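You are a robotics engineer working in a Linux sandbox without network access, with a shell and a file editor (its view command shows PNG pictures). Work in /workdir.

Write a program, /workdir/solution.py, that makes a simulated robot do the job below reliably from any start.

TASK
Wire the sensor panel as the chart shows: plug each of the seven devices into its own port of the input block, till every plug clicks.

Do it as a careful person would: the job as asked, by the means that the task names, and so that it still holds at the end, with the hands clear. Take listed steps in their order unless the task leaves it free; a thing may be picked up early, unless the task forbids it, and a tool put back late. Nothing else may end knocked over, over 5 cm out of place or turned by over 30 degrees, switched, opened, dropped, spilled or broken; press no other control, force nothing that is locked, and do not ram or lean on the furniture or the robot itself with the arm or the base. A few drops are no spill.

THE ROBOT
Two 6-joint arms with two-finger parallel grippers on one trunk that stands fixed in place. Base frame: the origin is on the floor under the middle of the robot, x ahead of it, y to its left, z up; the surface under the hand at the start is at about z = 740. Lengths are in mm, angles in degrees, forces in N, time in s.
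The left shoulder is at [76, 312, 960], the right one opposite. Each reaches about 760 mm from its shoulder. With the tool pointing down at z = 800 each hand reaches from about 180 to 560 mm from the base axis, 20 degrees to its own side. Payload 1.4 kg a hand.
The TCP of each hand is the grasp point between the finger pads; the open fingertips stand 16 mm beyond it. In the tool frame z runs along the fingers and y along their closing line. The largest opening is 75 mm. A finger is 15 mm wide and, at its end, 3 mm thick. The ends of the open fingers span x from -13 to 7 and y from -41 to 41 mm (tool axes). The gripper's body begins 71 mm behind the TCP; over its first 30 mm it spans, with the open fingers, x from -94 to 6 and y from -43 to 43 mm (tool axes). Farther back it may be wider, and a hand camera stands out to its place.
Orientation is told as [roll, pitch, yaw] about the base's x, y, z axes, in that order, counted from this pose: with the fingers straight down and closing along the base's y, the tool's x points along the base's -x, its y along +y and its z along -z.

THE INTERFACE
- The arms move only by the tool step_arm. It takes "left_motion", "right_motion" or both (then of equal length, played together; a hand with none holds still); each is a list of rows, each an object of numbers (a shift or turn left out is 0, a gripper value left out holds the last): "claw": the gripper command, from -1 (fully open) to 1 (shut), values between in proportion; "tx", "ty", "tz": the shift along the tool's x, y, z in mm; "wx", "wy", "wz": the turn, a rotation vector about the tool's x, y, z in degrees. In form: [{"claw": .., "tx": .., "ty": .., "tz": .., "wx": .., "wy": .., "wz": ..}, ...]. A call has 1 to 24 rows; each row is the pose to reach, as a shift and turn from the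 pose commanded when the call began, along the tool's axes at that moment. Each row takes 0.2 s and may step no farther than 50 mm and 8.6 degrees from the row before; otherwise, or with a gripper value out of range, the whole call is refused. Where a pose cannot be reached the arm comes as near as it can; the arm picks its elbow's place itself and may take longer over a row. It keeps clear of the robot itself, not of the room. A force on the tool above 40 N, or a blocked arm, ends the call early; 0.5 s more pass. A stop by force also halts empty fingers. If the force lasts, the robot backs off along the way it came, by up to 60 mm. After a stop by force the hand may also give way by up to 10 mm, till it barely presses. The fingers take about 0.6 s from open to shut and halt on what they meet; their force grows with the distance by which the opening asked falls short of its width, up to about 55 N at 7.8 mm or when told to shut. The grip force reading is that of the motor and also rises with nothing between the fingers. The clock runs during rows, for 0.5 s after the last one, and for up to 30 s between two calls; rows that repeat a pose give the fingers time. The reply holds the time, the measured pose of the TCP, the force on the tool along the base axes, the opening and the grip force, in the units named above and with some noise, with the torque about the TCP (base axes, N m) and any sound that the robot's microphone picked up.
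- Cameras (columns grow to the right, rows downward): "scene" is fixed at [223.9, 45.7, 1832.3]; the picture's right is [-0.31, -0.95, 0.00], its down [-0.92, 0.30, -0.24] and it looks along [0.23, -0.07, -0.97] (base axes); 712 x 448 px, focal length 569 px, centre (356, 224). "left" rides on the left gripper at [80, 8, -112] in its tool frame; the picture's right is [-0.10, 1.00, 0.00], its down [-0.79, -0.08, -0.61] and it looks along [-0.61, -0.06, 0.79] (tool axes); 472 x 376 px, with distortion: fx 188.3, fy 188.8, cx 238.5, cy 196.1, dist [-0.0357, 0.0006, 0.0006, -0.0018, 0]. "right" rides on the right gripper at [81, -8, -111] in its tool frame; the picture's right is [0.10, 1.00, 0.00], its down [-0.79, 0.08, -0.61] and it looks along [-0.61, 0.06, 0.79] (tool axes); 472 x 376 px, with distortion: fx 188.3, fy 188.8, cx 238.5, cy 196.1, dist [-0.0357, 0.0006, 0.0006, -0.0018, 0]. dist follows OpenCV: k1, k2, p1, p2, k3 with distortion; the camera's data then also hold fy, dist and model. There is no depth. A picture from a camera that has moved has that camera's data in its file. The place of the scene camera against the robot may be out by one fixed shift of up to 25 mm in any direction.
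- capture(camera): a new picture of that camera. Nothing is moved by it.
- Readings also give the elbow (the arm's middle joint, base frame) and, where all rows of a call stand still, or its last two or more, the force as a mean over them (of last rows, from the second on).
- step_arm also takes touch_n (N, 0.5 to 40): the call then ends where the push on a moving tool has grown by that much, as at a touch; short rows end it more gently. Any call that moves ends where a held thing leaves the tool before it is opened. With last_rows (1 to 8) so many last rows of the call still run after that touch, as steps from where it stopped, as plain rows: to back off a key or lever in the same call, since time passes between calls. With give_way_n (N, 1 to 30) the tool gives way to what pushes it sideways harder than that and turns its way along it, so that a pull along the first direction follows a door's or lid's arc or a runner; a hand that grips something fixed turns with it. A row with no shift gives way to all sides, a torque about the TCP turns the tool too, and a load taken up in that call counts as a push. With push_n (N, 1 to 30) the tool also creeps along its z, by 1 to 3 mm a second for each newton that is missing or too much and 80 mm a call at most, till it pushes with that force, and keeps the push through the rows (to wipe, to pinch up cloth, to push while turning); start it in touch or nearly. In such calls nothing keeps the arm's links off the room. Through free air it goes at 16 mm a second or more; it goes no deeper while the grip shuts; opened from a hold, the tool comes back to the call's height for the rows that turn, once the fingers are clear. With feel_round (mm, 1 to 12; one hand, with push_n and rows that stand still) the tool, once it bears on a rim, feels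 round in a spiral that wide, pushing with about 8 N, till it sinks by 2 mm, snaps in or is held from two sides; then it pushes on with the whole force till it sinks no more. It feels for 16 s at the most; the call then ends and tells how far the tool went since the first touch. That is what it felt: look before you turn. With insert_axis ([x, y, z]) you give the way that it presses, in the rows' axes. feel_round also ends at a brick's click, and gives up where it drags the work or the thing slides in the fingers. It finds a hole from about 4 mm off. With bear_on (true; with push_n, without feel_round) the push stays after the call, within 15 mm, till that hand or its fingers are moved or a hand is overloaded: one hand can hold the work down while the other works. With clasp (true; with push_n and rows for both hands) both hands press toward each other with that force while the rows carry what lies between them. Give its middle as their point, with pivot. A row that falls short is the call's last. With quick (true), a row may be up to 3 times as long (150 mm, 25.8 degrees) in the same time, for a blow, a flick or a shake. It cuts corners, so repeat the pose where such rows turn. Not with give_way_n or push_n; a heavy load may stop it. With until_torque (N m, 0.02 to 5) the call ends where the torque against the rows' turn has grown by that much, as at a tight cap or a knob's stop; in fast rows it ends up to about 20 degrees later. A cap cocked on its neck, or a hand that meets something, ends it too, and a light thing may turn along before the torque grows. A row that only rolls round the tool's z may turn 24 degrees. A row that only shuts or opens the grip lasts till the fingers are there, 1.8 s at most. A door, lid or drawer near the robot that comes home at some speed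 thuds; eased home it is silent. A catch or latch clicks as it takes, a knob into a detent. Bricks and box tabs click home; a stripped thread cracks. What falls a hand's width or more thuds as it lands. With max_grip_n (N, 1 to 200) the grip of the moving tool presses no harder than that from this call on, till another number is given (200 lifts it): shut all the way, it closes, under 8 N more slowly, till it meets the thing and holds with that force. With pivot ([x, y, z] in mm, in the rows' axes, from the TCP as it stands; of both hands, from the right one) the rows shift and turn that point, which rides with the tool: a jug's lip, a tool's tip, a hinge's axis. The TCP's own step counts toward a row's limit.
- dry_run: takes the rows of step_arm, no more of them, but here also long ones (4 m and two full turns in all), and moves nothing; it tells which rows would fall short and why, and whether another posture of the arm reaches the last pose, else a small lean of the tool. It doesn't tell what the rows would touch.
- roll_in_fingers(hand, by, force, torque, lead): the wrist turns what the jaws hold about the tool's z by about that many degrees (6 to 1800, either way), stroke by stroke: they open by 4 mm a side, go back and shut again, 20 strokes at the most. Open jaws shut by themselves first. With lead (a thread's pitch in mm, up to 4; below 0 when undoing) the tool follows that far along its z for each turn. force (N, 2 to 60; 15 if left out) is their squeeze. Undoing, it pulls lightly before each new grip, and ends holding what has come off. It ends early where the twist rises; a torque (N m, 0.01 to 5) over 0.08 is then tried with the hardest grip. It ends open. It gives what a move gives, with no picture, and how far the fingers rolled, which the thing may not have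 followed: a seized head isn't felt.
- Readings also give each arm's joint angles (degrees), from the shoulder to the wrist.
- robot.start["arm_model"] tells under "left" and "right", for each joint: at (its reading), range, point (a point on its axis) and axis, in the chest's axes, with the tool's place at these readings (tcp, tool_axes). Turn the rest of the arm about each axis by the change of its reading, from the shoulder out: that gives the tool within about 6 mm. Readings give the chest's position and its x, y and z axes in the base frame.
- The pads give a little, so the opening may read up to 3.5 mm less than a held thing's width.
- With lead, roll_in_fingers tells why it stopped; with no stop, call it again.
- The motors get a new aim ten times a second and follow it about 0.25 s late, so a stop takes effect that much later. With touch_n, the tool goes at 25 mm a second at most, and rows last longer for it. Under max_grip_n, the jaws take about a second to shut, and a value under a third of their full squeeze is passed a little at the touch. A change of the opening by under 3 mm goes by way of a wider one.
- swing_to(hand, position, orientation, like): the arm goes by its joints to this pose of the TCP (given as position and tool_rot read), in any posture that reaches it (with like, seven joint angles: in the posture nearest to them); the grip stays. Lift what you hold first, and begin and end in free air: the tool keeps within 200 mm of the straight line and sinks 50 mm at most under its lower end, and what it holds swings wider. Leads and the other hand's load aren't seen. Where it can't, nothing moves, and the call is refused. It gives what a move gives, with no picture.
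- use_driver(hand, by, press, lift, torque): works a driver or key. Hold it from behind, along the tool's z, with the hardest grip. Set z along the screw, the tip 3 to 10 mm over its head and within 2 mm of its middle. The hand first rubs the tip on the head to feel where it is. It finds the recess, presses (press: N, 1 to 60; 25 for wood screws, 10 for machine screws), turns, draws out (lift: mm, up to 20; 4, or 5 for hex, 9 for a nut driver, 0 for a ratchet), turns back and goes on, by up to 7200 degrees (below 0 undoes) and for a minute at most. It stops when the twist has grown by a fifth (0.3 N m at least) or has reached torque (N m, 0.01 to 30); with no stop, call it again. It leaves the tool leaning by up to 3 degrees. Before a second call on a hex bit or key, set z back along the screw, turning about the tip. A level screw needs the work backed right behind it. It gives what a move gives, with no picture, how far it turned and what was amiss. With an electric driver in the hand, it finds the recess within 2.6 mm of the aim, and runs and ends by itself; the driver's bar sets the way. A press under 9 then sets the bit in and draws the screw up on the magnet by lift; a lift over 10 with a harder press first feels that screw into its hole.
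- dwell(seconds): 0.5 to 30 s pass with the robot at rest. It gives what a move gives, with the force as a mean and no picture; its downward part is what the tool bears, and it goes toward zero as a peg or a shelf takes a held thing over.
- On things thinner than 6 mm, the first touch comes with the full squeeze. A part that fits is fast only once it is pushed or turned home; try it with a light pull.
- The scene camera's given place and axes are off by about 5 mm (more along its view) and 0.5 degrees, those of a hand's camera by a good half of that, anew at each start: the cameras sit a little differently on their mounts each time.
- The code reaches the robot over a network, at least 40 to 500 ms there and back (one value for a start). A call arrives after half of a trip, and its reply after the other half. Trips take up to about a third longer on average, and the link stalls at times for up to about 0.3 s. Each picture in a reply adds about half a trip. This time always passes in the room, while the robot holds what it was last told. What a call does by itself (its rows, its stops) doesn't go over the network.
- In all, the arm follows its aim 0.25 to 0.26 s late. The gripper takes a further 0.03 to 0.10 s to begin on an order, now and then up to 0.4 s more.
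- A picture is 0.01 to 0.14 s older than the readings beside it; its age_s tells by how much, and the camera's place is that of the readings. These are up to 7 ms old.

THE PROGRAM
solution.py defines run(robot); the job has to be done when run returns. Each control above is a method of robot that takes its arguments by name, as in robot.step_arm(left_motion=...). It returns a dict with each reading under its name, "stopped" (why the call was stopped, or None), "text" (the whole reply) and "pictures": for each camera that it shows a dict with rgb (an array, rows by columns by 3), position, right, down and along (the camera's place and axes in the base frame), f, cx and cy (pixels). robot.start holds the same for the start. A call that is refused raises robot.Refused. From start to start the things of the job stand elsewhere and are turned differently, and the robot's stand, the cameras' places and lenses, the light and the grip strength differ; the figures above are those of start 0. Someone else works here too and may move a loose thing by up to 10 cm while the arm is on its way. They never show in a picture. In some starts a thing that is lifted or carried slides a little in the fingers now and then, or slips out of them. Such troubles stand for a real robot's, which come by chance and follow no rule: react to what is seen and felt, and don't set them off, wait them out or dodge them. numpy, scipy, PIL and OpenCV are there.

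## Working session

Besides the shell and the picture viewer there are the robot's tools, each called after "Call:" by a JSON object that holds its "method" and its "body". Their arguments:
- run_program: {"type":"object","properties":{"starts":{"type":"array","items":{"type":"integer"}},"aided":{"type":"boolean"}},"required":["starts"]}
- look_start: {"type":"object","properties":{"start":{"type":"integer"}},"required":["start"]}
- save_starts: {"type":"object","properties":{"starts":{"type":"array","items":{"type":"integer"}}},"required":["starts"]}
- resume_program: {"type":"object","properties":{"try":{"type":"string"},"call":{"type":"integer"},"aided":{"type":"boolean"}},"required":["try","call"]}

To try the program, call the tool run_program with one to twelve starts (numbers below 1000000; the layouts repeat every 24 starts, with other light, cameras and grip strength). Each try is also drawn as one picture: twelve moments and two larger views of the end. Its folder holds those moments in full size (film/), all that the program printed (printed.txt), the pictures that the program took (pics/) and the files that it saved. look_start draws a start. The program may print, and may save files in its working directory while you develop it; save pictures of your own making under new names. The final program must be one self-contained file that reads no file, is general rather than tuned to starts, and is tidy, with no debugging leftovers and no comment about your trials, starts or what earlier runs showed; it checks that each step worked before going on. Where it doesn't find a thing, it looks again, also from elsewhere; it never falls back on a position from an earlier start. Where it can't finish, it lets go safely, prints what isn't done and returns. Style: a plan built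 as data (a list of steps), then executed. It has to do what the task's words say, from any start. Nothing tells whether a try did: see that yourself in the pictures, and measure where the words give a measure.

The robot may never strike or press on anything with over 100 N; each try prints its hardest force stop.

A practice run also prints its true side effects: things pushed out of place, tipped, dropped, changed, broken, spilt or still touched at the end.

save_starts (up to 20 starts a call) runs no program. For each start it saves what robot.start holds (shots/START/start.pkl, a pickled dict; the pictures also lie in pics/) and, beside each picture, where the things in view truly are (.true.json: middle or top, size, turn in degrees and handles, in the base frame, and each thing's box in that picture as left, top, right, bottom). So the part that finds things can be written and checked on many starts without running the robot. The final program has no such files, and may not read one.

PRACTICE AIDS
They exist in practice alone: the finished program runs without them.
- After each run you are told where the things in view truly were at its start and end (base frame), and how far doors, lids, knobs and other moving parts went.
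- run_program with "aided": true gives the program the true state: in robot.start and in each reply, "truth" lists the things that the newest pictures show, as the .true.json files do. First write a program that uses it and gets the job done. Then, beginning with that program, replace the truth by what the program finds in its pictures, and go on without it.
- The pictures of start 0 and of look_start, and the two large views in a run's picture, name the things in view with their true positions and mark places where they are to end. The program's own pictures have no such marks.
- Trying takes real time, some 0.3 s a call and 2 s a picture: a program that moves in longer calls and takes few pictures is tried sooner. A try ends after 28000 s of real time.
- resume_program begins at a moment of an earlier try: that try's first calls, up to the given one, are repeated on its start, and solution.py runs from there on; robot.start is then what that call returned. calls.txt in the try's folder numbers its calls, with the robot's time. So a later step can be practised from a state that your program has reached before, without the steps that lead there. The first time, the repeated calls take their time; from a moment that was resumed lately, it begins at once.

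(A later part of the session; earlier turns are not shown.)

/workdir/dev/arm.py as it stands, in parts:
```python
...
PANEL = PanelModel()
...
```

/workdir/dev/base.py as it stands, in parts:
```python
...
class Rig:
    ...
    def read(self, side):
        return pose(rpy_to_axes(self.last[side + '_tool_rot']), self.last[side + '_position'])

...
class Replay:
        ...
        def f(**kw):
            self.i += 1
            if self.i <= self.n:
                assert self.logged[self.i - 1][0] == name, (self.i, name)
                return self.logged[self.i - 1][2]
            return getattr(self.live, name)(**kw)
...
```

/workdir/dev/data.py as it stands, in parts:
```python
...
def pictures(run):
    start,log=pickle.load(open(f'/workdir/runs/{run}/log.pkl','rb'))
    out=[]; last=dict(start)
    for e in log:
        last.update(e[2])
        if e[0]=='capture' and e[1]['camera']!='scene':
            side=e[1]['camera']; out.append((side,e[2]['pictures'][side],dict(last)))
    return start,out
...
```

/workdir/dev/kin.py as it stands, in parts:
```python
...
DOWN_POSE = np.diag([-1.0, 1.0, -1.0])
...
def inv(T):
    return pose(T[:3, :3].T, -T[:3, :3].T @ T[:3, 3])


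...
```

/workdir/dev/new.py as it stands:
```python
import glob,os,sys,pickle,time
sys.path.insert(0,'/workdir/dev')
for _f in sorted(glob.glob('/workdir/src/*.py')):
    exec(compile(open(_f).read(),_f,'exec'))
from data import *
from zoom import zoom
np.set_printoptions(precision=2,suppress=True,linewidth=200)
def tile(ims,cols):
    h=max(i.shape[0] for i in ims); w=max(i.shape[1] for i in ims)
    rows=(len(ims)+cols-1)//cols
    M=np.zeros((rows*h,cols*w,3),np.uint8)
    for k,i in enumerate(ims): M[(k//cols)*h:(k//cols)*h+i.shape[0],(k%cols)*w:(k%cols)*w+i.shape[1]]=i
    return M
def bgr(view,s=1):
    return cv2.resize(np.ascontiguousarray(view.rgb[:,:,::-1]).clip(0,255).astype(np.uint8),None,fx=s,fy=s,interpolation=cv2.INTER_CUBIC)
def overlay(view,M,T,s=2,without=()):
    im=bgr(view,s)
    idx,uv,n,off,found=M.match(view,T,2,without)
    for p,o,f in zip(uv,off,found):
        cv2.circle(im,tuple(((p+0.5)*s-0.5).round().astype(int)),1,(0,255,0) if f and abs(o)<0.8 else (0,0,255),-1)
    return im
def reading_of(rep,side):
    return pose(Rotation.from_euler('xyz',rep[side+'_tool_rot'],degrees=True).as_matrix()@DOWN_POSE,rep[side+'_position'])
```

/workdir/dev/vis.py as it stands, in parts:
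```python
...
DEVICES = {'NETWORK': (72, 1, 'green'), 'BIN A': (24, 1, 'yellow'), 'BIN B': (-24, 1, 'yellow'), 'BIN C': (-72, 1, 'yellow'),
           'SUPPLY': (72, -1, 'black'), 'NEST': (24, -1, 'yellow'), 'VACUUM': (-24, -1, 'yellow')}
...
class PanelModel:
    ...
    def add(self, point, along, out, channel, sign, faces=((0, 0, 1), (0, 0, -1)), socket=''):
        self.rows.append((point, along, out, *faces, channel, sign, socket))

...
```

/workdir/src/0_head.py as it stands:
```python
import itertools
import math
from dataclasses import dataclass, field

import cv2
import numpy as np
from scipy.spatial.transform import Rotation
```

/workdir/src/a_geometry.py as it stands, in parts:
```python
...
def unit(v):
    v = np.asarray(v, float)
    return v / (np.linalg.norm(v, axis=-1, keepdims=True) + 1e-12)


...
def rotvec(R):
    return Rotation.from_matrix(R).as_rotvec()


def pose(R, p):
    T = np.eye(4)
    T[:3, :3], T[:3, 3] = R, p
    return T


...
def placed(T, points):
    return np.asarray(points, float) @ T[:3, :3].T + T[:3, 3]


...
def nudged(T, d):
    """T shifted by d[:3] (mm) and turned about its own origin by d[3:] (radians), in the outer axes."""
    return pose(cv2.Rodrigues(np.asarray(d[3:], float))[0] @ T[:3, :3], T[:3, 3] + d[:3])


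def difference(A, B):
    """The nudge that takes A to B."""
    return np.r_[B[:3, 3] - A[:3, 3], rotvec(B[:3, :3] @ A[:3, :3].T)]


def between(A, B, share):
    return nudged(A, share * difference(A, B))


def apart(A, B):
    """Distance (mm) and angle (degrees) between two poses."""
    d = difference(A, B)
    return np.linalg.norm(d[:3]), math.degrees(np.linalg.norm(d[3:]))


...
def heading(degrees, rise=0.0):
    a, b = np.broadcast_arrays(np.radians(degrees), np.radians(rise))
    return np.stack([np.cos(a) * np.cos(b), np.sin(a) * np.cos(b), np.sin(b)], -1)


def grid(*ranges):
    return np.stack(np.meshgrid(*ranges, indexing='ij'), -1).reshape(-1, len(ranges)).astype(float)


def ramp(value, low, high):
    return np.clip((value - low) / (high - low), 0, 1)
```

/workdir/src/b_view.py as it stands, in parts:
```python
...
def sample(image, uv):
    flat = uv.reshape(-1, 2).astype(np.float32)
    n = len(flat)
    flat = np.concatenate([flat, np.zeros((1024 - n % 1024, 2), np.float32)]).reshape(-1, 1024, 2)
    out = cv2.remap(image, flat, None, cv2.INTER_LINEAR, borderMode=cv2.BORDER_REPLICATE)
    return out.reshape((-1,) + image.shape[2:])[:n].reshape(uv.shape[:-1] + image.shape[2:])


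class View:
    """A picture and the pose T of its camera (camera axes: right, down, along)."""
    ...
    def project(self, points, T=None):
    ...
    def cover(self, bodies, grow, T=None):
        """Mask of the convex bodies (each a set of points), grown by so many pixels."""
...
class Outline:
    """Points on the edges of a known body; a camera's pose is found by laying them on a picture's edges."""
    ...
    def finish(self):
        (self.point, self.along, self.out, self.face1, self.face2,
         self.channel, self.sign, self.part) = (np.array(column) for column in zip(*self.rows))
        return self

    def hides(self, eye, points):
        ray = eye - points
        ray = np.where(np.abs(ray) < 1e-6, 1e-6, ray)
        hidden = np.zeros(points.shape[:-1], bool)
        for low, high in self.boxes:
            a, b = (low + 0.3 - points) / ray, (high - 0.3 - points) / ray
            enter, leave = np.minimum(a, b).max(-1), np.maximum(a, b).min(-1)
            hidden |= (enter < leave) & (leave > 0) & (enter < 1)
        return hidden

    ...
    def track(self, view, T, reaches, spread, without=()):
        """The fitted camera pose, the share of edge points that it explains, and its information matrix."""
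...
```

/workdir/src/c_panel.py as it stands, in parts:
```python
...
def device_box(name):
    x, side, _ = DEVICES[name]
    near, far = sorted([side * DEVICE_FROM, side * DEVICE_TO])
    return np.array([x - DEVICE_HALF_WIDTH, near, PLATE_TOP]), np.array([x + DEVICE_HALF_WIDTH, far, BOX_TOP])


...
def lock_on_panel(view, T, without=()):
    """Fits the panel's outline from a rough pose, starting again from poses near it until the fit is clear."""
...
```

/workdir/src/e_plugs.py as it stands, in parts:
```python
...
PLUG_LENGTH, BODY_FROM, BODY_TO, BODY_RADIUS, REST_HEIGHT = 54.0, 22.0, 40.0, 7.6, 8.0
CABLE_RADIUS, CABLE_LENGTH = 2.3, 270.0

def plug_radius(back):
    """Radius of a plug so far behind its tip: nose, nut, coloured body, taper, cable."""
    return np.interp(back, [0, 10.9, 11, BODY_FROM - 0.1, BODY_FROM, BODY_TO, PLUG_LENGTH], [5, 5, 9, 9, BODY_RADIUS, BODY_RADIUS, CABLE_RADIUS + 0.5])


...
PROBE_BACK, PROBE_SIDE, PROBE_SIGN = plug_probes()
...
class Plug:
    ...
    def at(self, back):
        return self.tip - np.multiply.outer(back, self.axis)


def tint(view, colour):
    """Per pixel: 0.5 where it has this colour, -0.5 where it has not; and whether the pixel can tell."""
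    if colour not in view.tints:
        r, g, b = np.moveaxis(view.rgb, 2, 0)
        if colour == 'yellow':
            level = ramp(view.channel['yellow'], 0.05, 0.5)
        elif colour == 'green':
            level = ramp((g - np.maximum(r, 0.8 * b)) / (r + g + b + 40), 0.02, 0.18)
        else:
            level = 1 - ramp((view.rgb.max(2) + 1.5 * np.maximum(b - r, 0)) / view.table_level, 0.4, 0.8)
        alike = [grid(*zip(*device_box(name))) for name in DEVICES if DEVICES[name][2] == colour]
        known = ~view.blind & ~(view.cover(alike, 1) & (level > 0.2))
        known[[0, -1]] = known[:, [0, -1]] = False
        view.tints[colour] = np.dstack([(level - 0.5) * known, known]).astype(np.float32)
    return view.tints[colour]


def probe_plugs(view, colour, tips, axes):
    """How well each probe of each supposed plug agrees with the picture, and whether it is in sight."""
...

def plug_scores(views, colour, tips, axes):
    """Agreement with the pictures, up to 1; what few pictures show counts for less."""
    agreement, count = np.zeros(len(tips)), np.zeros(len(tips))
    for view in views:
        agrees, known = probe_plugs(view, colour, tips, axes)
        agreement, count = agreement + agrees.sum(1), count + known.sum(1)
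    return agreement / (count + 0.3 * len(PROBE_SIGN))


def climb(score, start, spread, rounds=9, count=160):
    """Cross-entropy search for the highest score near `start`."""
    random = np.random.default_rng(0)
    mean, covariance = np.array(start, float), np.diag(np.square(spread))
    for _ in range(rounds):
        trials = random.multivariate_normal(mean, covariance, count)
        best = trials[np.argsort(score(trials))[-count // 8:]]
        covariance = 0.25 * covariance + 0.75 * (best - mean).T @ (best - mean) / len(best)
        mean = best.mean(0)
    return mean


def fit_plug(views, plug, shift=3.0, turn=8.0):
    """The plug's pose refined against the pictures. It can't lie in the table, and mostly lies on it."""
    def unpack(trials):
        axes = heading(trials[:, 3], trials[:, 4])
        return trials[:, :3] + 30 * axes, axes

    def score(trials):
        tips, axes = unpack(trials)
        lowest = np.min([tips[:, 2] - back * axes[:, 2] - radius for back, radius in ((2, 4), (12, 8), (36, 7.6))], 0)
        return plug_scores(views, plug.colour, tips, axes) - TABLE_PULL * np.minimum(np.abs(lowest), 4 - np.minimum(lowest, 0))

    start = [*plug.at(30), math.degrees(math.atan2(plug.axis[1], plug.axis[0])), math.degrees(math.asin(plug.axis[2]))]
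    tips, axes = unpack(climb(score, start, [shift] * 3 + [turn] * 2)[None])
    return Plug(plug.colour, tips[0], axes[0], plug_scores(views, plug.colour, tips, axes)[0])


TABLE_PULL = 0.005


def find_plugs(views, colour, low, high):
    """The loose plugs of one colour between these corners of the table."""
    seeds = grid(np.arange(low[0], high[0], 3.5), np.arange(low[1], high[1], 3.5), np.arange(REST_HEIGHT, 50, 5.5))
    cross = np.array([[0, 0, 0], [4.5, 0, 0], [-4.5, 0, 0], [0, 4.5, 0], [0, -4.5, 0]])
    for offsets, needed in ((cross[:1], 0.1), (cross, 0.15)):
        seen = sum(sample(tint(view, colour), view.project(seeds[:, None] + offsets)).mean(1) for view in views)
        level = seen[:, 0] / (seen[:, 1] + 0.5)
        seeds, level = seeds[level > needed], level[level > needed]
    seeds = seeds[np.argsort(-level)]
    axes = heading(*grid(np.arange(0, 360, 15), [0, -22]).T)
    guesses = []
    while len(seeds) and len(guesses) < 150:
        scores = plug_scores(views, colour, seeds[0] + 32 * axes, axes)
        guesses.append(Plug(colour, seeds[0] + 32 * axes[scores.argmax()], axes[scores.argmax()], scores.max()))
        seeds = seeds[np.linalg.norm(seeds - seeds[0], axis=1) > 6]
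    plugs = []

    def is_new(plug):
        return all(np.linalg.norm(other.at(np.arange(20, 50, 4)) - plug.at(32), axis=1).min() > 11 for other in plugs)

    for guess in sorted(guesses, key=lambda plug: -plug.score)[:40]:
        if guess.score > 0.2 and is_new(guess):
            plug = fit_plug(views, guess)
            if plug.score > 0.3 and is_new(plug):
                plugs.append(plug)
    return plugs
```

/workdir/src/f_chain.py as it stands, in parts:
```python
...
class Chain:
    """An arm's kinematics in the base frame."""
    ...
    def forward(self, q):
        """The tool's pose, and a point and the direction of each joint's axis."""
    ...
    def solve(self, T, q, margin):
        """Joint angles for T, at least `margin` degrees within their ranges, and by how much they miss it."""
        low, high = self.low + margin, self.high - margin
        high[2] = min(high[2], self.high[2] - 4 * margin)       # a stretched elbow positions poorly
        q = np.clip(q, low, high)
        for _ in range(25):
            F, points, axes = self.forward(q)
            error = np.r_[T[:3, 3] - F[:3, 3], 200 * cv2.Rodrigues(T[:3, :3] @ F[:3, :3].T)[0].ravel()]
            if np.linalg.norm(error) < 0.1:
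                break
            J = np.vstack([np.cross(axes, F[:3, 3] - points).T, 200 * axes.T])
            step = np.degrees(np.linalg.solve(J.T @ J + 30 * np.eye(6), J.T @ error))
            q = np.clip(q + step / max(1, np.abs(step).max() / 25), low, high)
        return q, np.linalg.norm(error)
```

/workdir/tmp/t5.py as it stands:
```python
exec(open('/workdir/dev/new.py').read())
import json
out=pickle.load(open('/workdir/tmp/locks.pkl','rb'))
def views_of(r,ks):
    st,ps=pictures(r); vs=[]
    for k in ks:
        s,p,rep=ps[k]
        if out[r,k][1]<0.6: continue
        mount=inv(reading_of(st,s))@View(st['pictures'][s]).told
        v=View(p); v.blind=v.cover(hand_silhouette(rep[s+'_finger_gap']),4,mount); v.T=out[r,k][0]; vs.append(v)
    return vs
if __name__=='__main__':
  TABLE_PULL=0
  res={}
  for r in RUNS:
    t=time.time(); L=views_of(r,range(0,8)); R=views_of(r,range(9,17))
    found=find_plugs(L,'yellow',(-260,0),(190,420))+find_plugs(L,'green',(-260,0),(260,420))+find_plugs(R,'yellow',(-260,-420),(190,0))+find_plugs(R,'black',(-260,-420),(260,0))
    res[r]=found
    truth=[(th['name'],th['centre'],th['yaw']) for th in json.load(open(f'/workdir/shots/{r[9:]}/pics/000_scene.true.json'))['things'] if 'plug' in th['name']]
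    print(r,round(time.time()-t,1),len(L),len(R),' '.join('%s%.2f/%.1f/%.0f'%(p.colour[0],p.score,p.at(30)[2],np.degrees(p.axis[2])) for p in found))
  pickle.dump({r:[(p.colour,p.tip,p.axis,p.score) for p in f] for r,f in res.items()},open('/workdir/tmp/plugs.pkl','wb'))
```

```bash
cd /workdir; python - <<'E'
s=open('src/f_chain.py').read()
s=s.replace("high[2] = min(high[2], self.high[2] - 4 * margin)       # a stretched elbow positions poorly","low[2] += 5 * margin        # a stretched elbow positions poorly")
open('src/f_chain.py','w').write(s)
s=open('src/e_plugs.py').read()
a=s.index("def plug_scores"); b=s.index("def climb")
s=s[:a]+'''def plug_evidence(views, colour, tips, axes):
    """Agreement (up to 1) of the probes on each plug and of those beside it; what few pictures show counts for less."""
    groups = np.stack([PROBE_SIGN > 0, PROBE_SIGN < 0], 1).astype(np.float32)
    agreement, count = 0.0, 0.3 * groups.sum(0)
    for view in views:
        agrees, known = probe_plugs(view, colour, tips, axes)
        agreement, count = agreement + agrees @ groups, count + known @ groups
    return agreement / count


def plug_score(views, plug):
    evidence = plug_evidence(views, plug.colour, plug.tip[None], plug.axis[None])
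    return float(min(evidence.mean(), evidence.min() + 0.25))


'''+s[b:]
s=s.replace("return plug_scores(views, plug.colour, tips, axes) - TABLE_PULL * np.minimum(np.abs(lowest), 4 - np.minimum(lowest, 0))","return plug_evidence(views, plug.colour, tips, axes).mean(1) - 0.006 * np.minimum(np.abs(lowest), 4 - np.minimum(lowest, 0))")
s=s.replace("    return Plug(plug.colour, tips[0], axes[0], plug_scores(views, plug.colour, tips, axes)[0])\n\n\nTABLE_PULL = 0.005\n","    fitted = Plug(plug.colour, tips[0], axes[0])\n    fitted.score = plug_score(views, fitted)\n    return fitted\n")
s=s.replace("scores = plug_scores(views, colour, seeds[0] + 32 * axes, axes)","scores = plug_evidence(views, colour, seeds[0] + 32 * axes, axes).mean(1)")
s=s.replace("    seeds = seeds[np.argsort(-level)]\n","    seeds = seeds[np.argsort(-level)]\n    seeds = seeds[PANEL.distance(seeds) > 5]\n")
s=s.replace("if plug.score > 0.3 and is_new(plug):","if plug.score > 0.3 and is_new(plug) and PANEL.distance(plug.at(np.arange(15, 45, 5))).min() > 3:")
s+='''

def cable_evidence(views, colour, points):
    """Above zero where the pictures agree that a cable of this colour may be."""
    total, count = 0.0, 0.0
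    for view in views:
        level, known = sample(tint(view, colour, widened=True), view.project(points)).T
        known = known * ~PANEL.hides(view.T[:3, 3], points)
        total, count = total + known * np.clip(4 * level + 0.6, -1.4, 1.0), count + known
    return total / np.maximum(count, 3)


def trace_cable(views, plug, others):
    """Follows a plug's cable through the pictures. Gives (evidence, path) for each of the other plugs it may end at."""
    step, width = 7.0, 120
    bends = np.vstack([[0, 0], 0.2 * heading(np.arange(0, 360, 60))[:, :2], 0.45 * heading(np.arange(0, 360, 30))[:, :2]])
    paths, ways, scores = plug.at(PLUG_LENGTH) + grid(*[[-1.5, 0, 1.5]] * 3)[:, None], np.tile(-plug.axis, (27, 1)), np.zeros(27)
    endings = {}
    for count in range(1, int((CABLE_LENGTH + 30) / step)):
        across = unit(np.cross(ways, [0.01, 0.02, 1]))
        turned = unit(ways[:, None] + bends[:, :1] * across[:, None] + bends[:, 1:] * np.cross(ways, across)[:, None]).reshape(-1, 3)
        parent = np.repeat(np.arange(len(ways)), len(bends))
        points = paths[parent, -1] + step * turned
        points[:, 2] = np.maximum(points[:, 2], CABLE_RADIUS)
        turned = unit(points - paths[parent, -1])
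        total = scores[parent] + cable_evidence(views, plug.colour, points) - 2.5 * ((turned - ways[parent]) ** 2).sum(1)
        order = np.argsort(-total)
        cells = np.round(points[order] / 3.5) @ [1e6, 1e3, 1]
        keep = order[np.sort(np.unique(cells, return_index=True)[1])[:width]]
        paths, ways, scores = np.concatenate([paths[parent[keep]], points[keep, None]], 1), turned[keep], total[keep]
        if count * step > CABLE_LENGTH - 35:
            for number, other in enumerate(others):
                arrived = (np.linalg.norm(paths[:, -1] - other.at(PLUG_LENGTH), axis=1) < 7) & (ways @ other.axis > 0.6)
                if other is not plug and arrived.any() and scores[arrived][0] / count > endings.get(number, (-9,))[0]:
                    endings[number] = (scores[arrived][0] / count, paths[arrived][0])
    return endings, (scores[0] / count, paths[0])
'''
s=s.replace("def tint(view, colour):","def tint(view, colour, widened=False):")
s=s.replace("    if colour not in view.tints:","    if (colour, widened) not in view.tints:")
s=s.replace("""        view.tints[colour] = np.dstack([(level - 0.5) * known, known]).astype(np.float32)
    return view.tints[colour]""","""        level = cv2.dilate(level * known, np.ones((3, 3))) if widened else level
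        view.tints[colour, widened] = np.dstack([(level - 0.5) * known, known]).astype(np.float32)
    return view.tints[colour, widened]""")
open('src/e_plugs.py','w').write(s)
s=open('src/b_view.py').read()
s=s.replace("    def hides(self, eye, points):",'''    def distance(self, points):
        """From the body's boxes; below zero inside one."""
        low, high = np.moveaxis(np.array(self.boxes), 1, 0)
        beyond = np.maximum(low - points[:, None], points[:, None] - high)
        return (np.linalg.norm(np.maximum(beyond, 0), axis=2) + np.minimum(beyond.max(2), 0)).min(1)

    def hides(self, eye, points):''')
open('src/b_view.py','w').write(s)
E
cat > tmp/t10.py <<'E'
__name__='x'
exec(open('/workdir/tmp/t5.py').read())
ims=[]
for r in RUNS:
    t=time.time(); L=views_of(r,[0,3,4,5,6,7]); R=views_of(r,[9,12,13,14,15,16]); txt=''
    im=np.zeros((260,440,3),np.uint8)
    px=lambda P:np.round(np.c_[220-P[:,1]/2.3,130-P[:,0]/2.3]).astype(np.int32)
    for vs,col,lo,hi in((L,'yellow',(-260,0),(190,420)),(L,'green',(-260,0),(260,420)),(R,'yellow',(-260,-420),(190,0)),(R,'black',(-260,-420),(260,0))):
        ps=find_plugs(vs,col,lo,hi); txt+=' |'
        for i,p in enumerate(ps):
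            e,free=trace_cable(vs,p,ps)
            txt+=' %d(%.2f)>'%(i,p.score)+','.join('%d:%.2f/%d'%(k,v[0],7*len(v[1])-7) for k,v in sorted(e.items(),key=lambda kv:-kv[1][0]))
            path=max(e.values(),key=lambda v:v[0])[1] if e else free[1]
            cv2.polylines(im,[px(path)],False,(0,200,255) if e else (0,0,255),1); cv2.polylines(im,[px(p.at(np.array([0,54])))],False,(255,255,255),3)
    print(r,round(time.time()-t),txt); ims.append(im)
cv2.imwrite('/workdir/tmp/c.png',tile(ims,4))
E
python tmp/t10.py
```

```text
009_start0 30  | 0(0.76)>3:0.85/287 1(0.71)> 2(0.71)>4:0.66/280 3(0.76)>0:0.87/287 4(0.66)>2:0.72/287 5(0.64)>1:0.36/287 | 0(0.59)>1:0.55/287 1(0.57)>0:0.56/287 | 0(0.71)>1:0.70/287 1(0.71)>0:0.68/287 2(0.71)>3:0.86/280 3(0.74)>2:0.86/287 | 0(0.66)>1:0.84/287 1(0.69)>0:0.85/287 2(0.64)> 3(0.52)> 4(0.39)>
009_start1 29  | 0(0.71)> 1(0.74)> 2(0.73)>0:0.84/287 3(0.74)> 4(0.63)>5:0.81/280 5(0.72)>4:0.80/287 | 0(0.49)> 1(0.45)> | 0(0.82)>1:0.75/287 1(0.82)>0:0.71/287 2(0.76)>3:0.78/280 3(0.80)>2:0.75/287 4(0.53)> 5(0.40)> | 0(0.79)>1:0.77/280 1(0.75)>0:0.78/287 2(0.56)> 3(0.53)> 4(0.47)> 5(0.36)> 6(0.41)>
009_start3 24  | 0(0.76)>4:0.76/287 1(0.74)>2:0.80/287 2(0.78)>1:0.77/287 3(0.72)>5:0.57/287 4(0.74)>0:0.74/287 5(0.74)> | 0(0.58)>1:0.65/287 1(0.61)>0:0.62/287 | 0(0.71)>1:0.75/287 1(0.73)>0:0.90/287 2(0.64)> 3(0.64)> 4(0.53)> | 0(0.59)> 1(0.59)> 2(0.49)>
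009_start4 15  | 0(0.68)> 1(0.69)> 2(0.65)> 3(0.70)> 4(0.60)> 5(0.67)> 6(0.58)> 7(0.58)> 8(0.63)> 9(0.55)> 10(0.69)> | 0(0.46)> 1(0.48)> 2(0.44)> 3(0.48)> 4(0.31)> | 0(0.81)>2:0.33/273 1(0.83)>3:0.69/280 2(0.80)>0:0.36/259 3(0.80)>1:0.69/287 | 0(0.76)>
009_start5 24  | 0(0.80)>4:0.90/287 1(0.80)>2:0.84/287,5:0.80/259 2(0.69)>1:0.82/287 3(0.77)>5:0.81/287 4(0.78)>0:0.91/287 5(0.72)>3:0.83/287,1:0.81/252 | 0(0.59)>1:0.68/287 1(0.60)>0:0.69/287 | 0(0.82)>2:0.83/280 1(0.78)>3:0.69/287 2(0.83)>0:0.85/287 3(0.77)>1:0.69/287 | 0(0.73)> 1(0.76)>0:0.92/287 2(0.56)> 3(0.51)>
009_start13 23  | 0(0.80)>3:0.85/287 1(0.69)> 2(0.75)>1:0.69/280 3(0.81)>0:0.85/287 4(0.67)> 5(0.65)> | 0(0.58)>1:0.38/287 1(0.56)> | 0(0.69)>1:0.58/287 1(0.64)>0:0.57/287 2(0.71)>3:0.77/287 3(0.68)>2:0.75/287 | 0(0.59)> 1(0.64)>2:0.07/287 2(0.58)> 3(0.46)>
009_start14 42  | 0(0.82)>2:0.84/287 1(0.80)>3:0.63/287 2(0.77)>0:0.83/287 3(0.82)>1:0.66/287 4(0.76)>5:0.90/287 5(0.72)>4:0.91/287 | 0(0.66)>1:0.88/287 1(0.68)>0:0.89/287 | 0(0.72)>1:0.70/287 1(0.74)>0:0.68/287 2(0.76)>3:0.70/287 3(0.70)>2:0.70/287 | 0(0.72)> 1(0.70)>0:0.75/280 2(0.50)> 3(0.45)> 4(0.45)> 5(0.44)> 6(0.40)> 7(0.49)> 8(0.32)>
009_start21 43  | 0(0.75)>2:0.76/287,4:0.69/245 1(0.65)>4:0.78/287 2(0.73)>0:0.83/287 3(0.73)>5:0.48/287 4(0.69)>0:0.76/245,1:0.74/287 5(0.71)>3:0.48/287 | 0(0.60)>1:0.54/287 1(0.56)>0:0.58/287 | 0(0.68)>1:0.56/287 1(0.67)>0:0.58/287 2(0.68)>3:0.59/273 3(0.74)>2:0.62/287 | 0(0.58)> 1(0.55)> 2(0.55)> 3(0.48)> 4(0.44)> 5(0.41)> 6(0.50)> 7(0.47)>
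```

View /workdir/tmp/c.png

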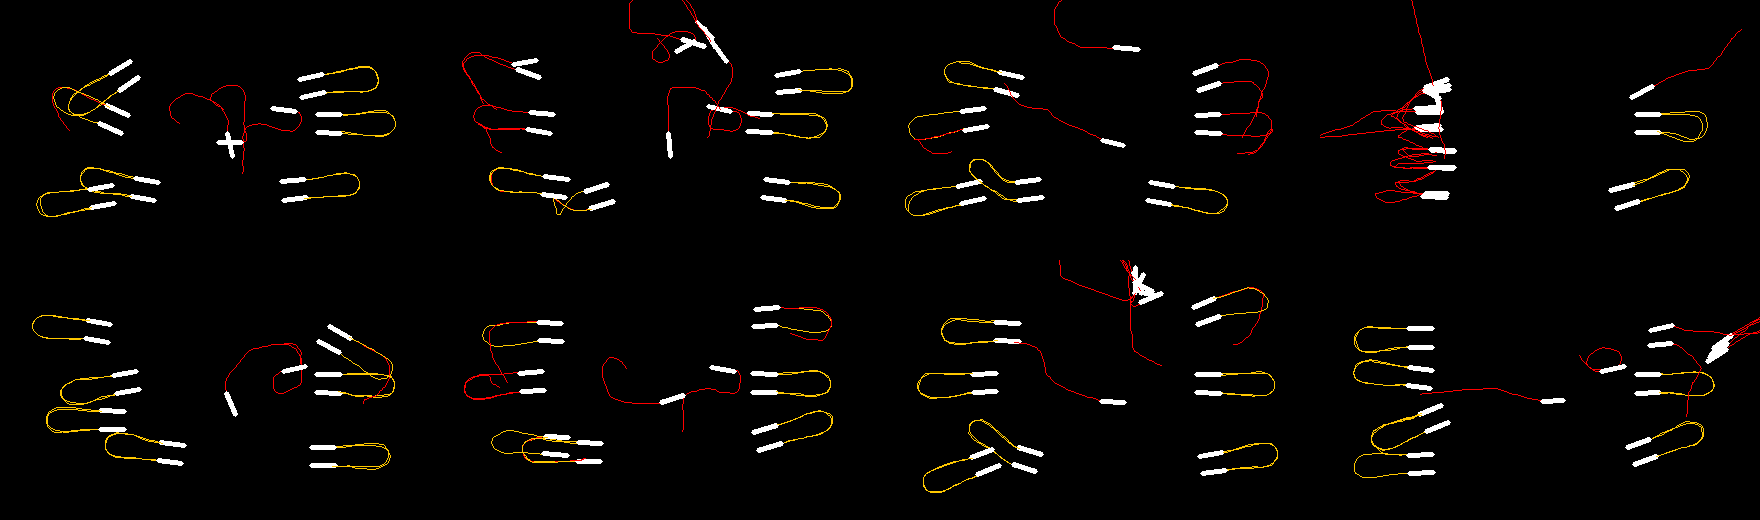

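```bash
cd /workdir; python - <<'E'
s=open('src/e_plugs.py').read()
s=s.replace("CABLE_RADIUS, CABLE_LENGTH = 2.3, 270.0","CABLE_RADIUS, CABLE_LENGTH = 2.3, 295.0")
s=s.replace("""        alike = [grid(*zip(*device_box(name))) for name in DEVICES if DEVICES[name][2] == colour]
        known = ~view.blind & ~(view.cover(alike, 1) & (level > 0.2))
""","""        alike = [device_box(name) for name in DEVICES if colour in (DEVICES[name][2], 'black')]
        alike += [PANEL.boxes[1]] * (colour == 'black')
        known = ~view.blind & ~(view.cover([grid(*zip(low, high + [0, 0, 4])) for low, high in alike], 2) & (level > 0.2))
""")
s=s.replace("""            if plug.score > 0.3 and is_new(plug) and PANEL.distance(plug.at(np.arange(15, 45, 5))).min() > 3:
                plugs.append(plug)""","""            if is_new(plug) and is_credible(views, plug):
                plugs.append(plug)""")
s=s.replace("def find_plugs(views, colour, low, high):\n    \"\"\"The loose plugs of one colour between these corners of the table.\"\"\"\n    seeds = grid(np.arange(low[0], high[0], 3.5), np.arange(low[1], high[1], 3.5), np.arange(REST_HEIGHT, 50, 5.5))\n",
'''def is_credible(views, plug):
    """A loose plug is seen from two places, rests on something, and a cable leaves it."""
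    spine = plug.at(np.arange(2, PLUG_LENGTH, 5))
    room = np.minimum(PANEL.distance(spine), spine[:, 2]) - plug_radius(np.arange(2, PLUG_LENGTH, 5))
    return (plug.score > 0.3 and -4 < room.min() < 14 and sum(plug_score([view], plug) > 0.25 for view in views) >= 2
            and cable_evidence(views, plug.colour, plug.at(np.array([56.0, 60, 64]))).mean() > 0.1)


def find_plugs(views, colour, area):
    """The loose plugs of one colour over these points (x, y) of the table."""
    seeds = np.vstack([np.c_[area, np.full(len(area), z)] for z in np.arange(REST_HEIGHT, 50, 5.5)])
''')
open('src/e_plugs.py','w').write(s)
E
cat > src/d_hand.py <<'E'


# ---------------------------------------------------------------- the hand's shape (tool frame)

PAD = np.array([0.0, 0.0, 11.0])        # the point between the pads that is put on a plug's axis
FINGER_Z = [-52, -40, -32, -25, -20, -12, -8, 0, 3, 13, 16]
FINGER_BACK = [-92, -48, -36, -31.8, -28.8, -24, -21.7, -16.5, -14.6, -5.2, -3]     # x of the slanted edge
FINGER_THICKNESS = [25, 19.2, 15.9, 12.9, 10.8, 7.4, 6.6, 5.1, 4.6, 2.8, 2.5]
FINGER_FRONT = 7.0      # x of the straight edge, on the camera's side


def hand_silhouette(gap):
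    """Convex pieces of the gripper that its own camera sees."""
    def piece(outline, side=1, offset=0.0):
        return np.array([[FINGER_FRONT, side * (offset + y), z] for y, z in outline], float)
    pieces = [piece([(-37, -63), (37, -63), (38, -90), (20, -101), (20, -112), (-20, -112), (-20, -101), (-38, -90)])]
    for side in (-1, 1):
        pieces.append(np.vstack([piece([(0, 16), (3, 16), (7.4, -12), (0, -12)], side, gap / 2), [-25, side * gap / 2, -12]]))
        pieces.append(np.vstack([piece([(0, -12), (7.4, -12), (21, -42), (25, -62), (10, -80), (0, -80)], side, gap / 2),
                                 [[-25, side * gap / 2, -12], [-60, side * gap / 2, -60]]]))
    return pieces


def finger_outline(gap):
    outline, faces = Outline(), ([1, 0, 0], [-1, 0, 0])
    for side in (-1, 1):
        def outer(z):
            return np.array([FINGER_FRONT, side * (gap / 2 + np.interp(z, FINGER_Z, FINGER_THICKNESS)), z])

        def inner(z):
            return np.array([np.interp(z, FINGER_Z, FINGER_BACK), side * gap / 2, z])

        for edge, out, lowest in ((outer, side, -39), (inner, -side, -31)):
            for z in np.arange(lowest, 13, 1.5):
                outline.add(edge(z), unit(edge(z + 0.3) - edge(z - 0.3)), [0, out, 0], 'light', -1, faces)
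        for y in (0.3, 0.8, 1.3):
            outline.add([FINGER_FRONT, side * (gap / 2 + y), 14.6], [0, 1, 0], UP, 'light', -1, faces)
    return outline.finish()


@functools.lru_cache
def hand_balls(gap):
    """Balls (x, y, z, radius) that fill the fingers, the gripper's body, the wrist and the camera on its stalk."""
    balls = [[x, y, z, 12] for x, y, z in grid([-82, -57, -32, -6], [-31, -10, 10, 31], [-76, -95])]
    balls += [[-44, 0, -130, 35], [-44, 0, -167, 45], [-44, 0, -230, 45], [87, -6, -119, 15], [87, 6, -119, 15]]
    balls += [[x, 0, -128, 10] for x in (5, 25, 45, 65)]
    for side, z in itertools.product((-1, 1), (16, 13, 8, 3, -4, -12, -22, -32, -42, -52)):
        back, thickness = np.interp(z, FINGER_Z, FINGER_BACK), np.interp(z, FINGER_Z, FINGER_THICKNESS)
        for x in np.linspace(back, FINGER_FRONT, 2 + int((FINGER_FRONT - back) / 12)):
            taper = np.interp(x, [back, FINGER_FRONT], [0.6, 1])
            balls += [[x, side * (gap / 2 + y), z, 0] for y in (0, thickness * taper)]
    return np.array(balls, float)
E
sed -i 's/^import itertools$/import functools\nimport itertools/; s/^from scipy.spatial.transform import Rotation$/from scipy.spatial.distance import cdist\nfrom scipy.spatial.transform import Rotation/' src/0_head.py
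cat > src/g_arm.py <<'E'


class Arm:
    """One arm. Its readings are off by degrees, so each picture of the panel teaches a model of where it truly is.

    Poses that go in and out of this class are true ones, in the panel's frame.
    """

    LINK_MASS = np.array([1.5, 1.0, 0.45, 0.35, 0.8])
    FRICTION_BAND = np.array([0.35, 1.3, 1.0, 0.95, 0.95, 0.9])     # degrees by which each joint trails its aim
    # Prior spread of the model: the panel's place; each joint's offset, flex under load and play; the camera's mount.
    SPREAD = np.r_[25, 25, 8, 0.008, 0.008, 0.08, np.radians([1, 1.5, 1.5, 3, 3, 3]), np.radians([0.01, 0.15, 0.3, 0.8, 0.8, 0.01]),
                   np.radians([0.15] * 6), [1.5] * 3, [0.005] * 3]

    def __init__(self, robot, side):
        self.robot, self.side, self.sign = robot, side, 1 if side == 'left' else -1
        self.chain = Chain(robot.start, side)
        self.base = pose(np.eye(3), [-AHEAD, 0, -TABLE_Z])      # the robot's base in the panel's frame
        self.model, self.sightings, self.drift = np.zeros(len(self.SPREAD)), [], np.zeros(6)
        self.lag = np.array([-self.FRICTION_BAND, self.FRICTION_BAND])
        self.table_level = 120.0
        self.aim = None
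        self.take(robot.start)
        self.told_mount = self.mount = inv(self.reading) @ View(robot.start['pictures'][side]).told

    def take(self, reply):
        turn = Rotation.from_euler('xyz', reply[self.side + '_tool_rot'], degrees=True).as_matrix()
        self.reading = pose(turn @ DOWN_POSE, reply[self.side + '_position'])
        self.aim = self.reading if self.aim is None else self.aim
        self.gap = reply[self.side + '_finger_gap']
        self.q = self.chain.solve(self.reading, np.array(reply[self.side + '_joint angles'])[Chain.JOINTS], 0)[0]
        self.trail = self.chain.solve(self.aim, self.q, 0)[0] - self.q

    # ---- where the hand truly is

    def load(self, q):
        """Rough torque of the arm's weight on each joint."""
        F, P, A = self.chain.forward(q)
        lever = np.array([(P[1] + P[2]) / 2, (P[2] + P[3]) / 2, (P[3] + P[4]) / 2, P[4], 0.7 * P[5] + 0.3 * F[:3, 3]]) - P[:, None]
        reach = lever[..., 0] * A[:, None, 1] - lever[..., 1] * A[:, None, 0]
        return np.triu(reach, -1) @ self.LINK_MASS * 9.81e-3

    def camera(self, q, play, with_jacobian=False):
        m, load = self.model, self.load(q)
        F, P, A = self.chain.forward(q + np.degrees(m[6:12] + m[12:18] * load + m[18:24] * play))
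        B = nudged(np.eye(4), m[:6]) @ self.base
        C = B @ F @ self.mount @ nudged(np.eye(4), m[24:])
        if not with_jacobian:
            return C
        A, R, eye, zero = A @ B[:3, :3].T, C[:3, :3], np.eye(3), np.zeros((3, 3))
        joints = np.vstack([np.cross(A, C[:3, 3] - placed(B, P)).T, A.T])
        return C, np.hstack([np.block([[eye, np.cross(eye, C[:3, 3] - m[:3]).T], [zero, eye]]),
                             joints, joints * load, joints * play, np.block([[R, zero], [zero, R]])])

    def learn(self, T, information):
        covariance = 0.4 * np.linalg.inv(information + 1e-6 * np.eye(6)) + np.diag([0.5] * 3 + [0.003] * 3) ** 2
        self.sightings.append((self.q, self.play(), T, np.linalg.inv(covariance)))
        for _ in range(4 if len(self.sightings) < 4 else 1):
            H = np.diag(self.SPREAD ** -2.0)
            g = -H @ self.model
            for q, play, seen, weight in self.sightings[:8] + self.sightings[8:][-60:]:
                C, J = self.camera(q, play, True)
                error = difference(C, seen)
                weight = weight / (1 + (len(self.sightings) > 3) * (error @ weight @ error) / 25)
                H, g = H + J.T @ weight @ J, g + J.T @ weight @ error
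            self.model = self.model + np.linalg.solve(H, g)

    def play(self):
        return np.clip(self.trail / 0.5, -1, 1)

    def tool(self, q=None):
        camera = self.camera(self.q, self.play()) if q is None else self.camera(q, np.zeros(6))
        return nudged(camera, self.drift) @ inv(self.mount)

    def joints_for(self, T, q=None, margin=3.0):
        """Joint readings that put the tool at T, or None."""
        q = self.q if q is None else q
        for allowed in (30, 5, 1):
            q, miss = self.chain.solve(self.chain.forward(q)[0] @ inv(self.tool(q)) @ T, q, margin)
            if miss > allowed:
                return None
        return q

    # ---- looking

    def snapshot(self):
        view = View(self.robot.capture(camera=self.side)['pictures'][self.side])
        view.blind = view.cover(hand_silhouette(self.gap), 2, self.mount)
        view.table_level = self.table_level = view.table_level or self.table_level
        q = self.chain.solve(view.told @ inv(self.told_mount), self.q, 0)[0]
        self.q, self.trail = q, self.trail + self.q - q
        return view

    def look(self, without=()):
        """A picture with the true pose of its camera; `without` names sockets that are plugged."""
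        view = self.snapshot()
        expected = self.camera(self.q, self.play())
        if len(self.sightings) < 4:
            T, share, information = lock_on_panel(view, expected, without)
        else:
            T, share, information = PANEL.track(view, expected, [6, 5, 4, 3, 2, 2], (3, 0.015), without)
            if 0 < share < 0.5:
                T, share, information = max((T, share, information), key=lambda fit: fit[1],
                                            *[[(T, share, information), PANEL.track(view, expected, [12, 10, 8, 6, 4, 3, 2, 2], (6, 0.03), without)]][:0]) if False else max(
                    (T, share, information), PANEL.track(view, expected, [12, 10, 8, 6, 4, 3, 2, 2], (6, 0.03), without), key=lambda fit: fit[1])
        view.locked, self.drift = share > (0.6 if len(self.sightings) < 4 else 0.42), np.zeros(6)
        if view.locked:
            self.learn(T, information)
            self.drift = difference(self.camera(self.q, self.play()), T)
        view.T = nudged(self.camera(self.q, self.play()), self.drift)
        note(f'look {self.side} share {share:.2f} surprise', difference(expected, T) * [1, 1, 1, 57.3, 57.3, 57.3]); keep(self, view) #DEV
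        return view

    def find_fingers(self, views):
        """Corrects the camera's mount from pictures of the open fingers. Tells whether they were seen."""
        outline, fits = finger_outline(self.gap), []
        for view in views:
            view.blind = np.zeros_like(view.blind)
            fits.append(outline.track(view, self.told_mount, [9, 8, 6, 5, 4, 3, 2, 2], (3, 0.004)))
        offsets = [difference(self.told_mount, T) for T, share, _ in fits if share > 0.6]
        note('fingers', [(round(f[1], 2), difference(self.told_mount, f[0])[:3]) for f in fits]) #DEV
        if offsets:
            self.mount = nudged(self.told_mount, np.median(offsets, 0))
        return bool(offsets)

    # ---- moving

    def send(self, aims, gap=None, **options):
        """Plays the aims (poses as the robot reads them) and returns the last reply."""
        while aims:
            part, aims = aims[:24], aims[24:]
            steps = [inv(self.aim) @ aim for aim in part]
            rows = [dict(zip(('tx', 'ty', 'tz', 'wx', 'wy', 'wz'), np.r_[D[:3, 3], np.degrees(rotvec(D[:3, :3]))].round(3).tolist()))
                    for D in steps]
            if gap is not None:
                rows = [{**row, 'claw': float(np.clip(1 - 2 * gap / MAX_GAP, -1, 1))} for row in rows]
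            reply = self.robot.step_arm(**{self.side + '_motion': rows}, **options)
            reply['cut'] = bool(reply['stopped']) or 'out of reach' in reply['text']
            self.aim = None if reply['cut'] else part[-1]
            self.take(reply)
            if reply['cut']:
                break
        return reply

    def follow(self, path, gap=None, speed=1.0, **options):
        """Goes through the joint waypoints. Each joint's aim leads by as much as that joint has been trailing."""
        aims, before, last = [], self.q, self.aim
        for q in path:
            step = q - before
            mm, degrees = apart(self.chain.forward(before)[0], self.chain.forward(q)[0])
            count = max(1, math.ceil(max(mm / 42, degrees / 7.5, np.abs(step).max() / 9) / speed))
            lead = self.lag[0] + (self.lag[1] - self.lag[0]) * ramp(step, -0.15, 0.15)
            for share in np.arange(1, count + 1) / count:
                aim = self.chain.forward(np.clip(before + share * step + lead, self.chain.low + 0.7, self.chain.high - 0.7))[0]
                mm, degrees = apart(last, aim)
                parts = math.ceil(max(mm / 48, degrees / 8.3, 1e-6))
                aims += [between(last, aim, (i + 1) / parts) for i in range(parts)]
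                last = aim
            before = q
        reply = self.send(aims + [last], gap, **options)
        if not reply['cut']:
            for joint in np.flatnonzero((np.abs(step) > 0.5) & (np.abs(self.q - before) < 0.8)):
                way = int(step[joint] > 0)
                self.lag[way, joint] += 0.3 * (self.trail[joint] - self.lag[way, joint])
        return reply

    def straight(self, A, B, q):
        """Joint waypoints along the straight line from A to B, or None."""
        mm, degrees = apart(A, B)
        count, path = max(1, math.ceil(max(mm / 35, degrees / 15))), []
        for share in np.arange(1, count + 1) / count:
            q = self.joints_for(between(A, B, share), q, margin=1.5)
            if q is None:
                return None
            path.append(q)
        return path

    def line(self, T, **options):
        """Goes straight to T. Tells whether the move ran to its end."""
        path = self.straight(self.tool(), T, self.q)
        if path is None: note('line unreachable') #DEV
        return path is not None and not self.follow(path, **options)['cut']

    def grip(self, gap, **options):
        return self.send([self.aim] * 4, gap, **options)
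E
python - <<'E'
s=open('/workdir/src/g_arm.py').read()
a=s.index("                T, share, information = max((T, share, information), key"); b=s.index("        view.locked, self.drift")
s=s[:a]+"""                wider = PANEL.track(view, expected, [12, 10, 8, 6, 4, 3, 2, 2], (6, 0.03), without)
                T, share, information = wider if wider[1] > share + 0.05 else (T, share, information)
"""+s[b:]
open('/workdir/src/g_arm.py','w').write(s)
E
cat > src/1_job_data.py <<'E'

# The chart's rows: device, port. Far ports come first, so that the hand never has to reach past a plugged lead.
WIRING = [('NETWORK', 'NET'), ('SUPPLY', '24 V'), ('BIN B', '1'), ('VACUUM', '2'), ('BIN A', '3'), ('BIN C', '5'), ('NEST', '6')]

TABLE_Z, AHEAD, MAX_GAP = 740.0, 460.0, 75.0
E
```

```text
(no output)
```

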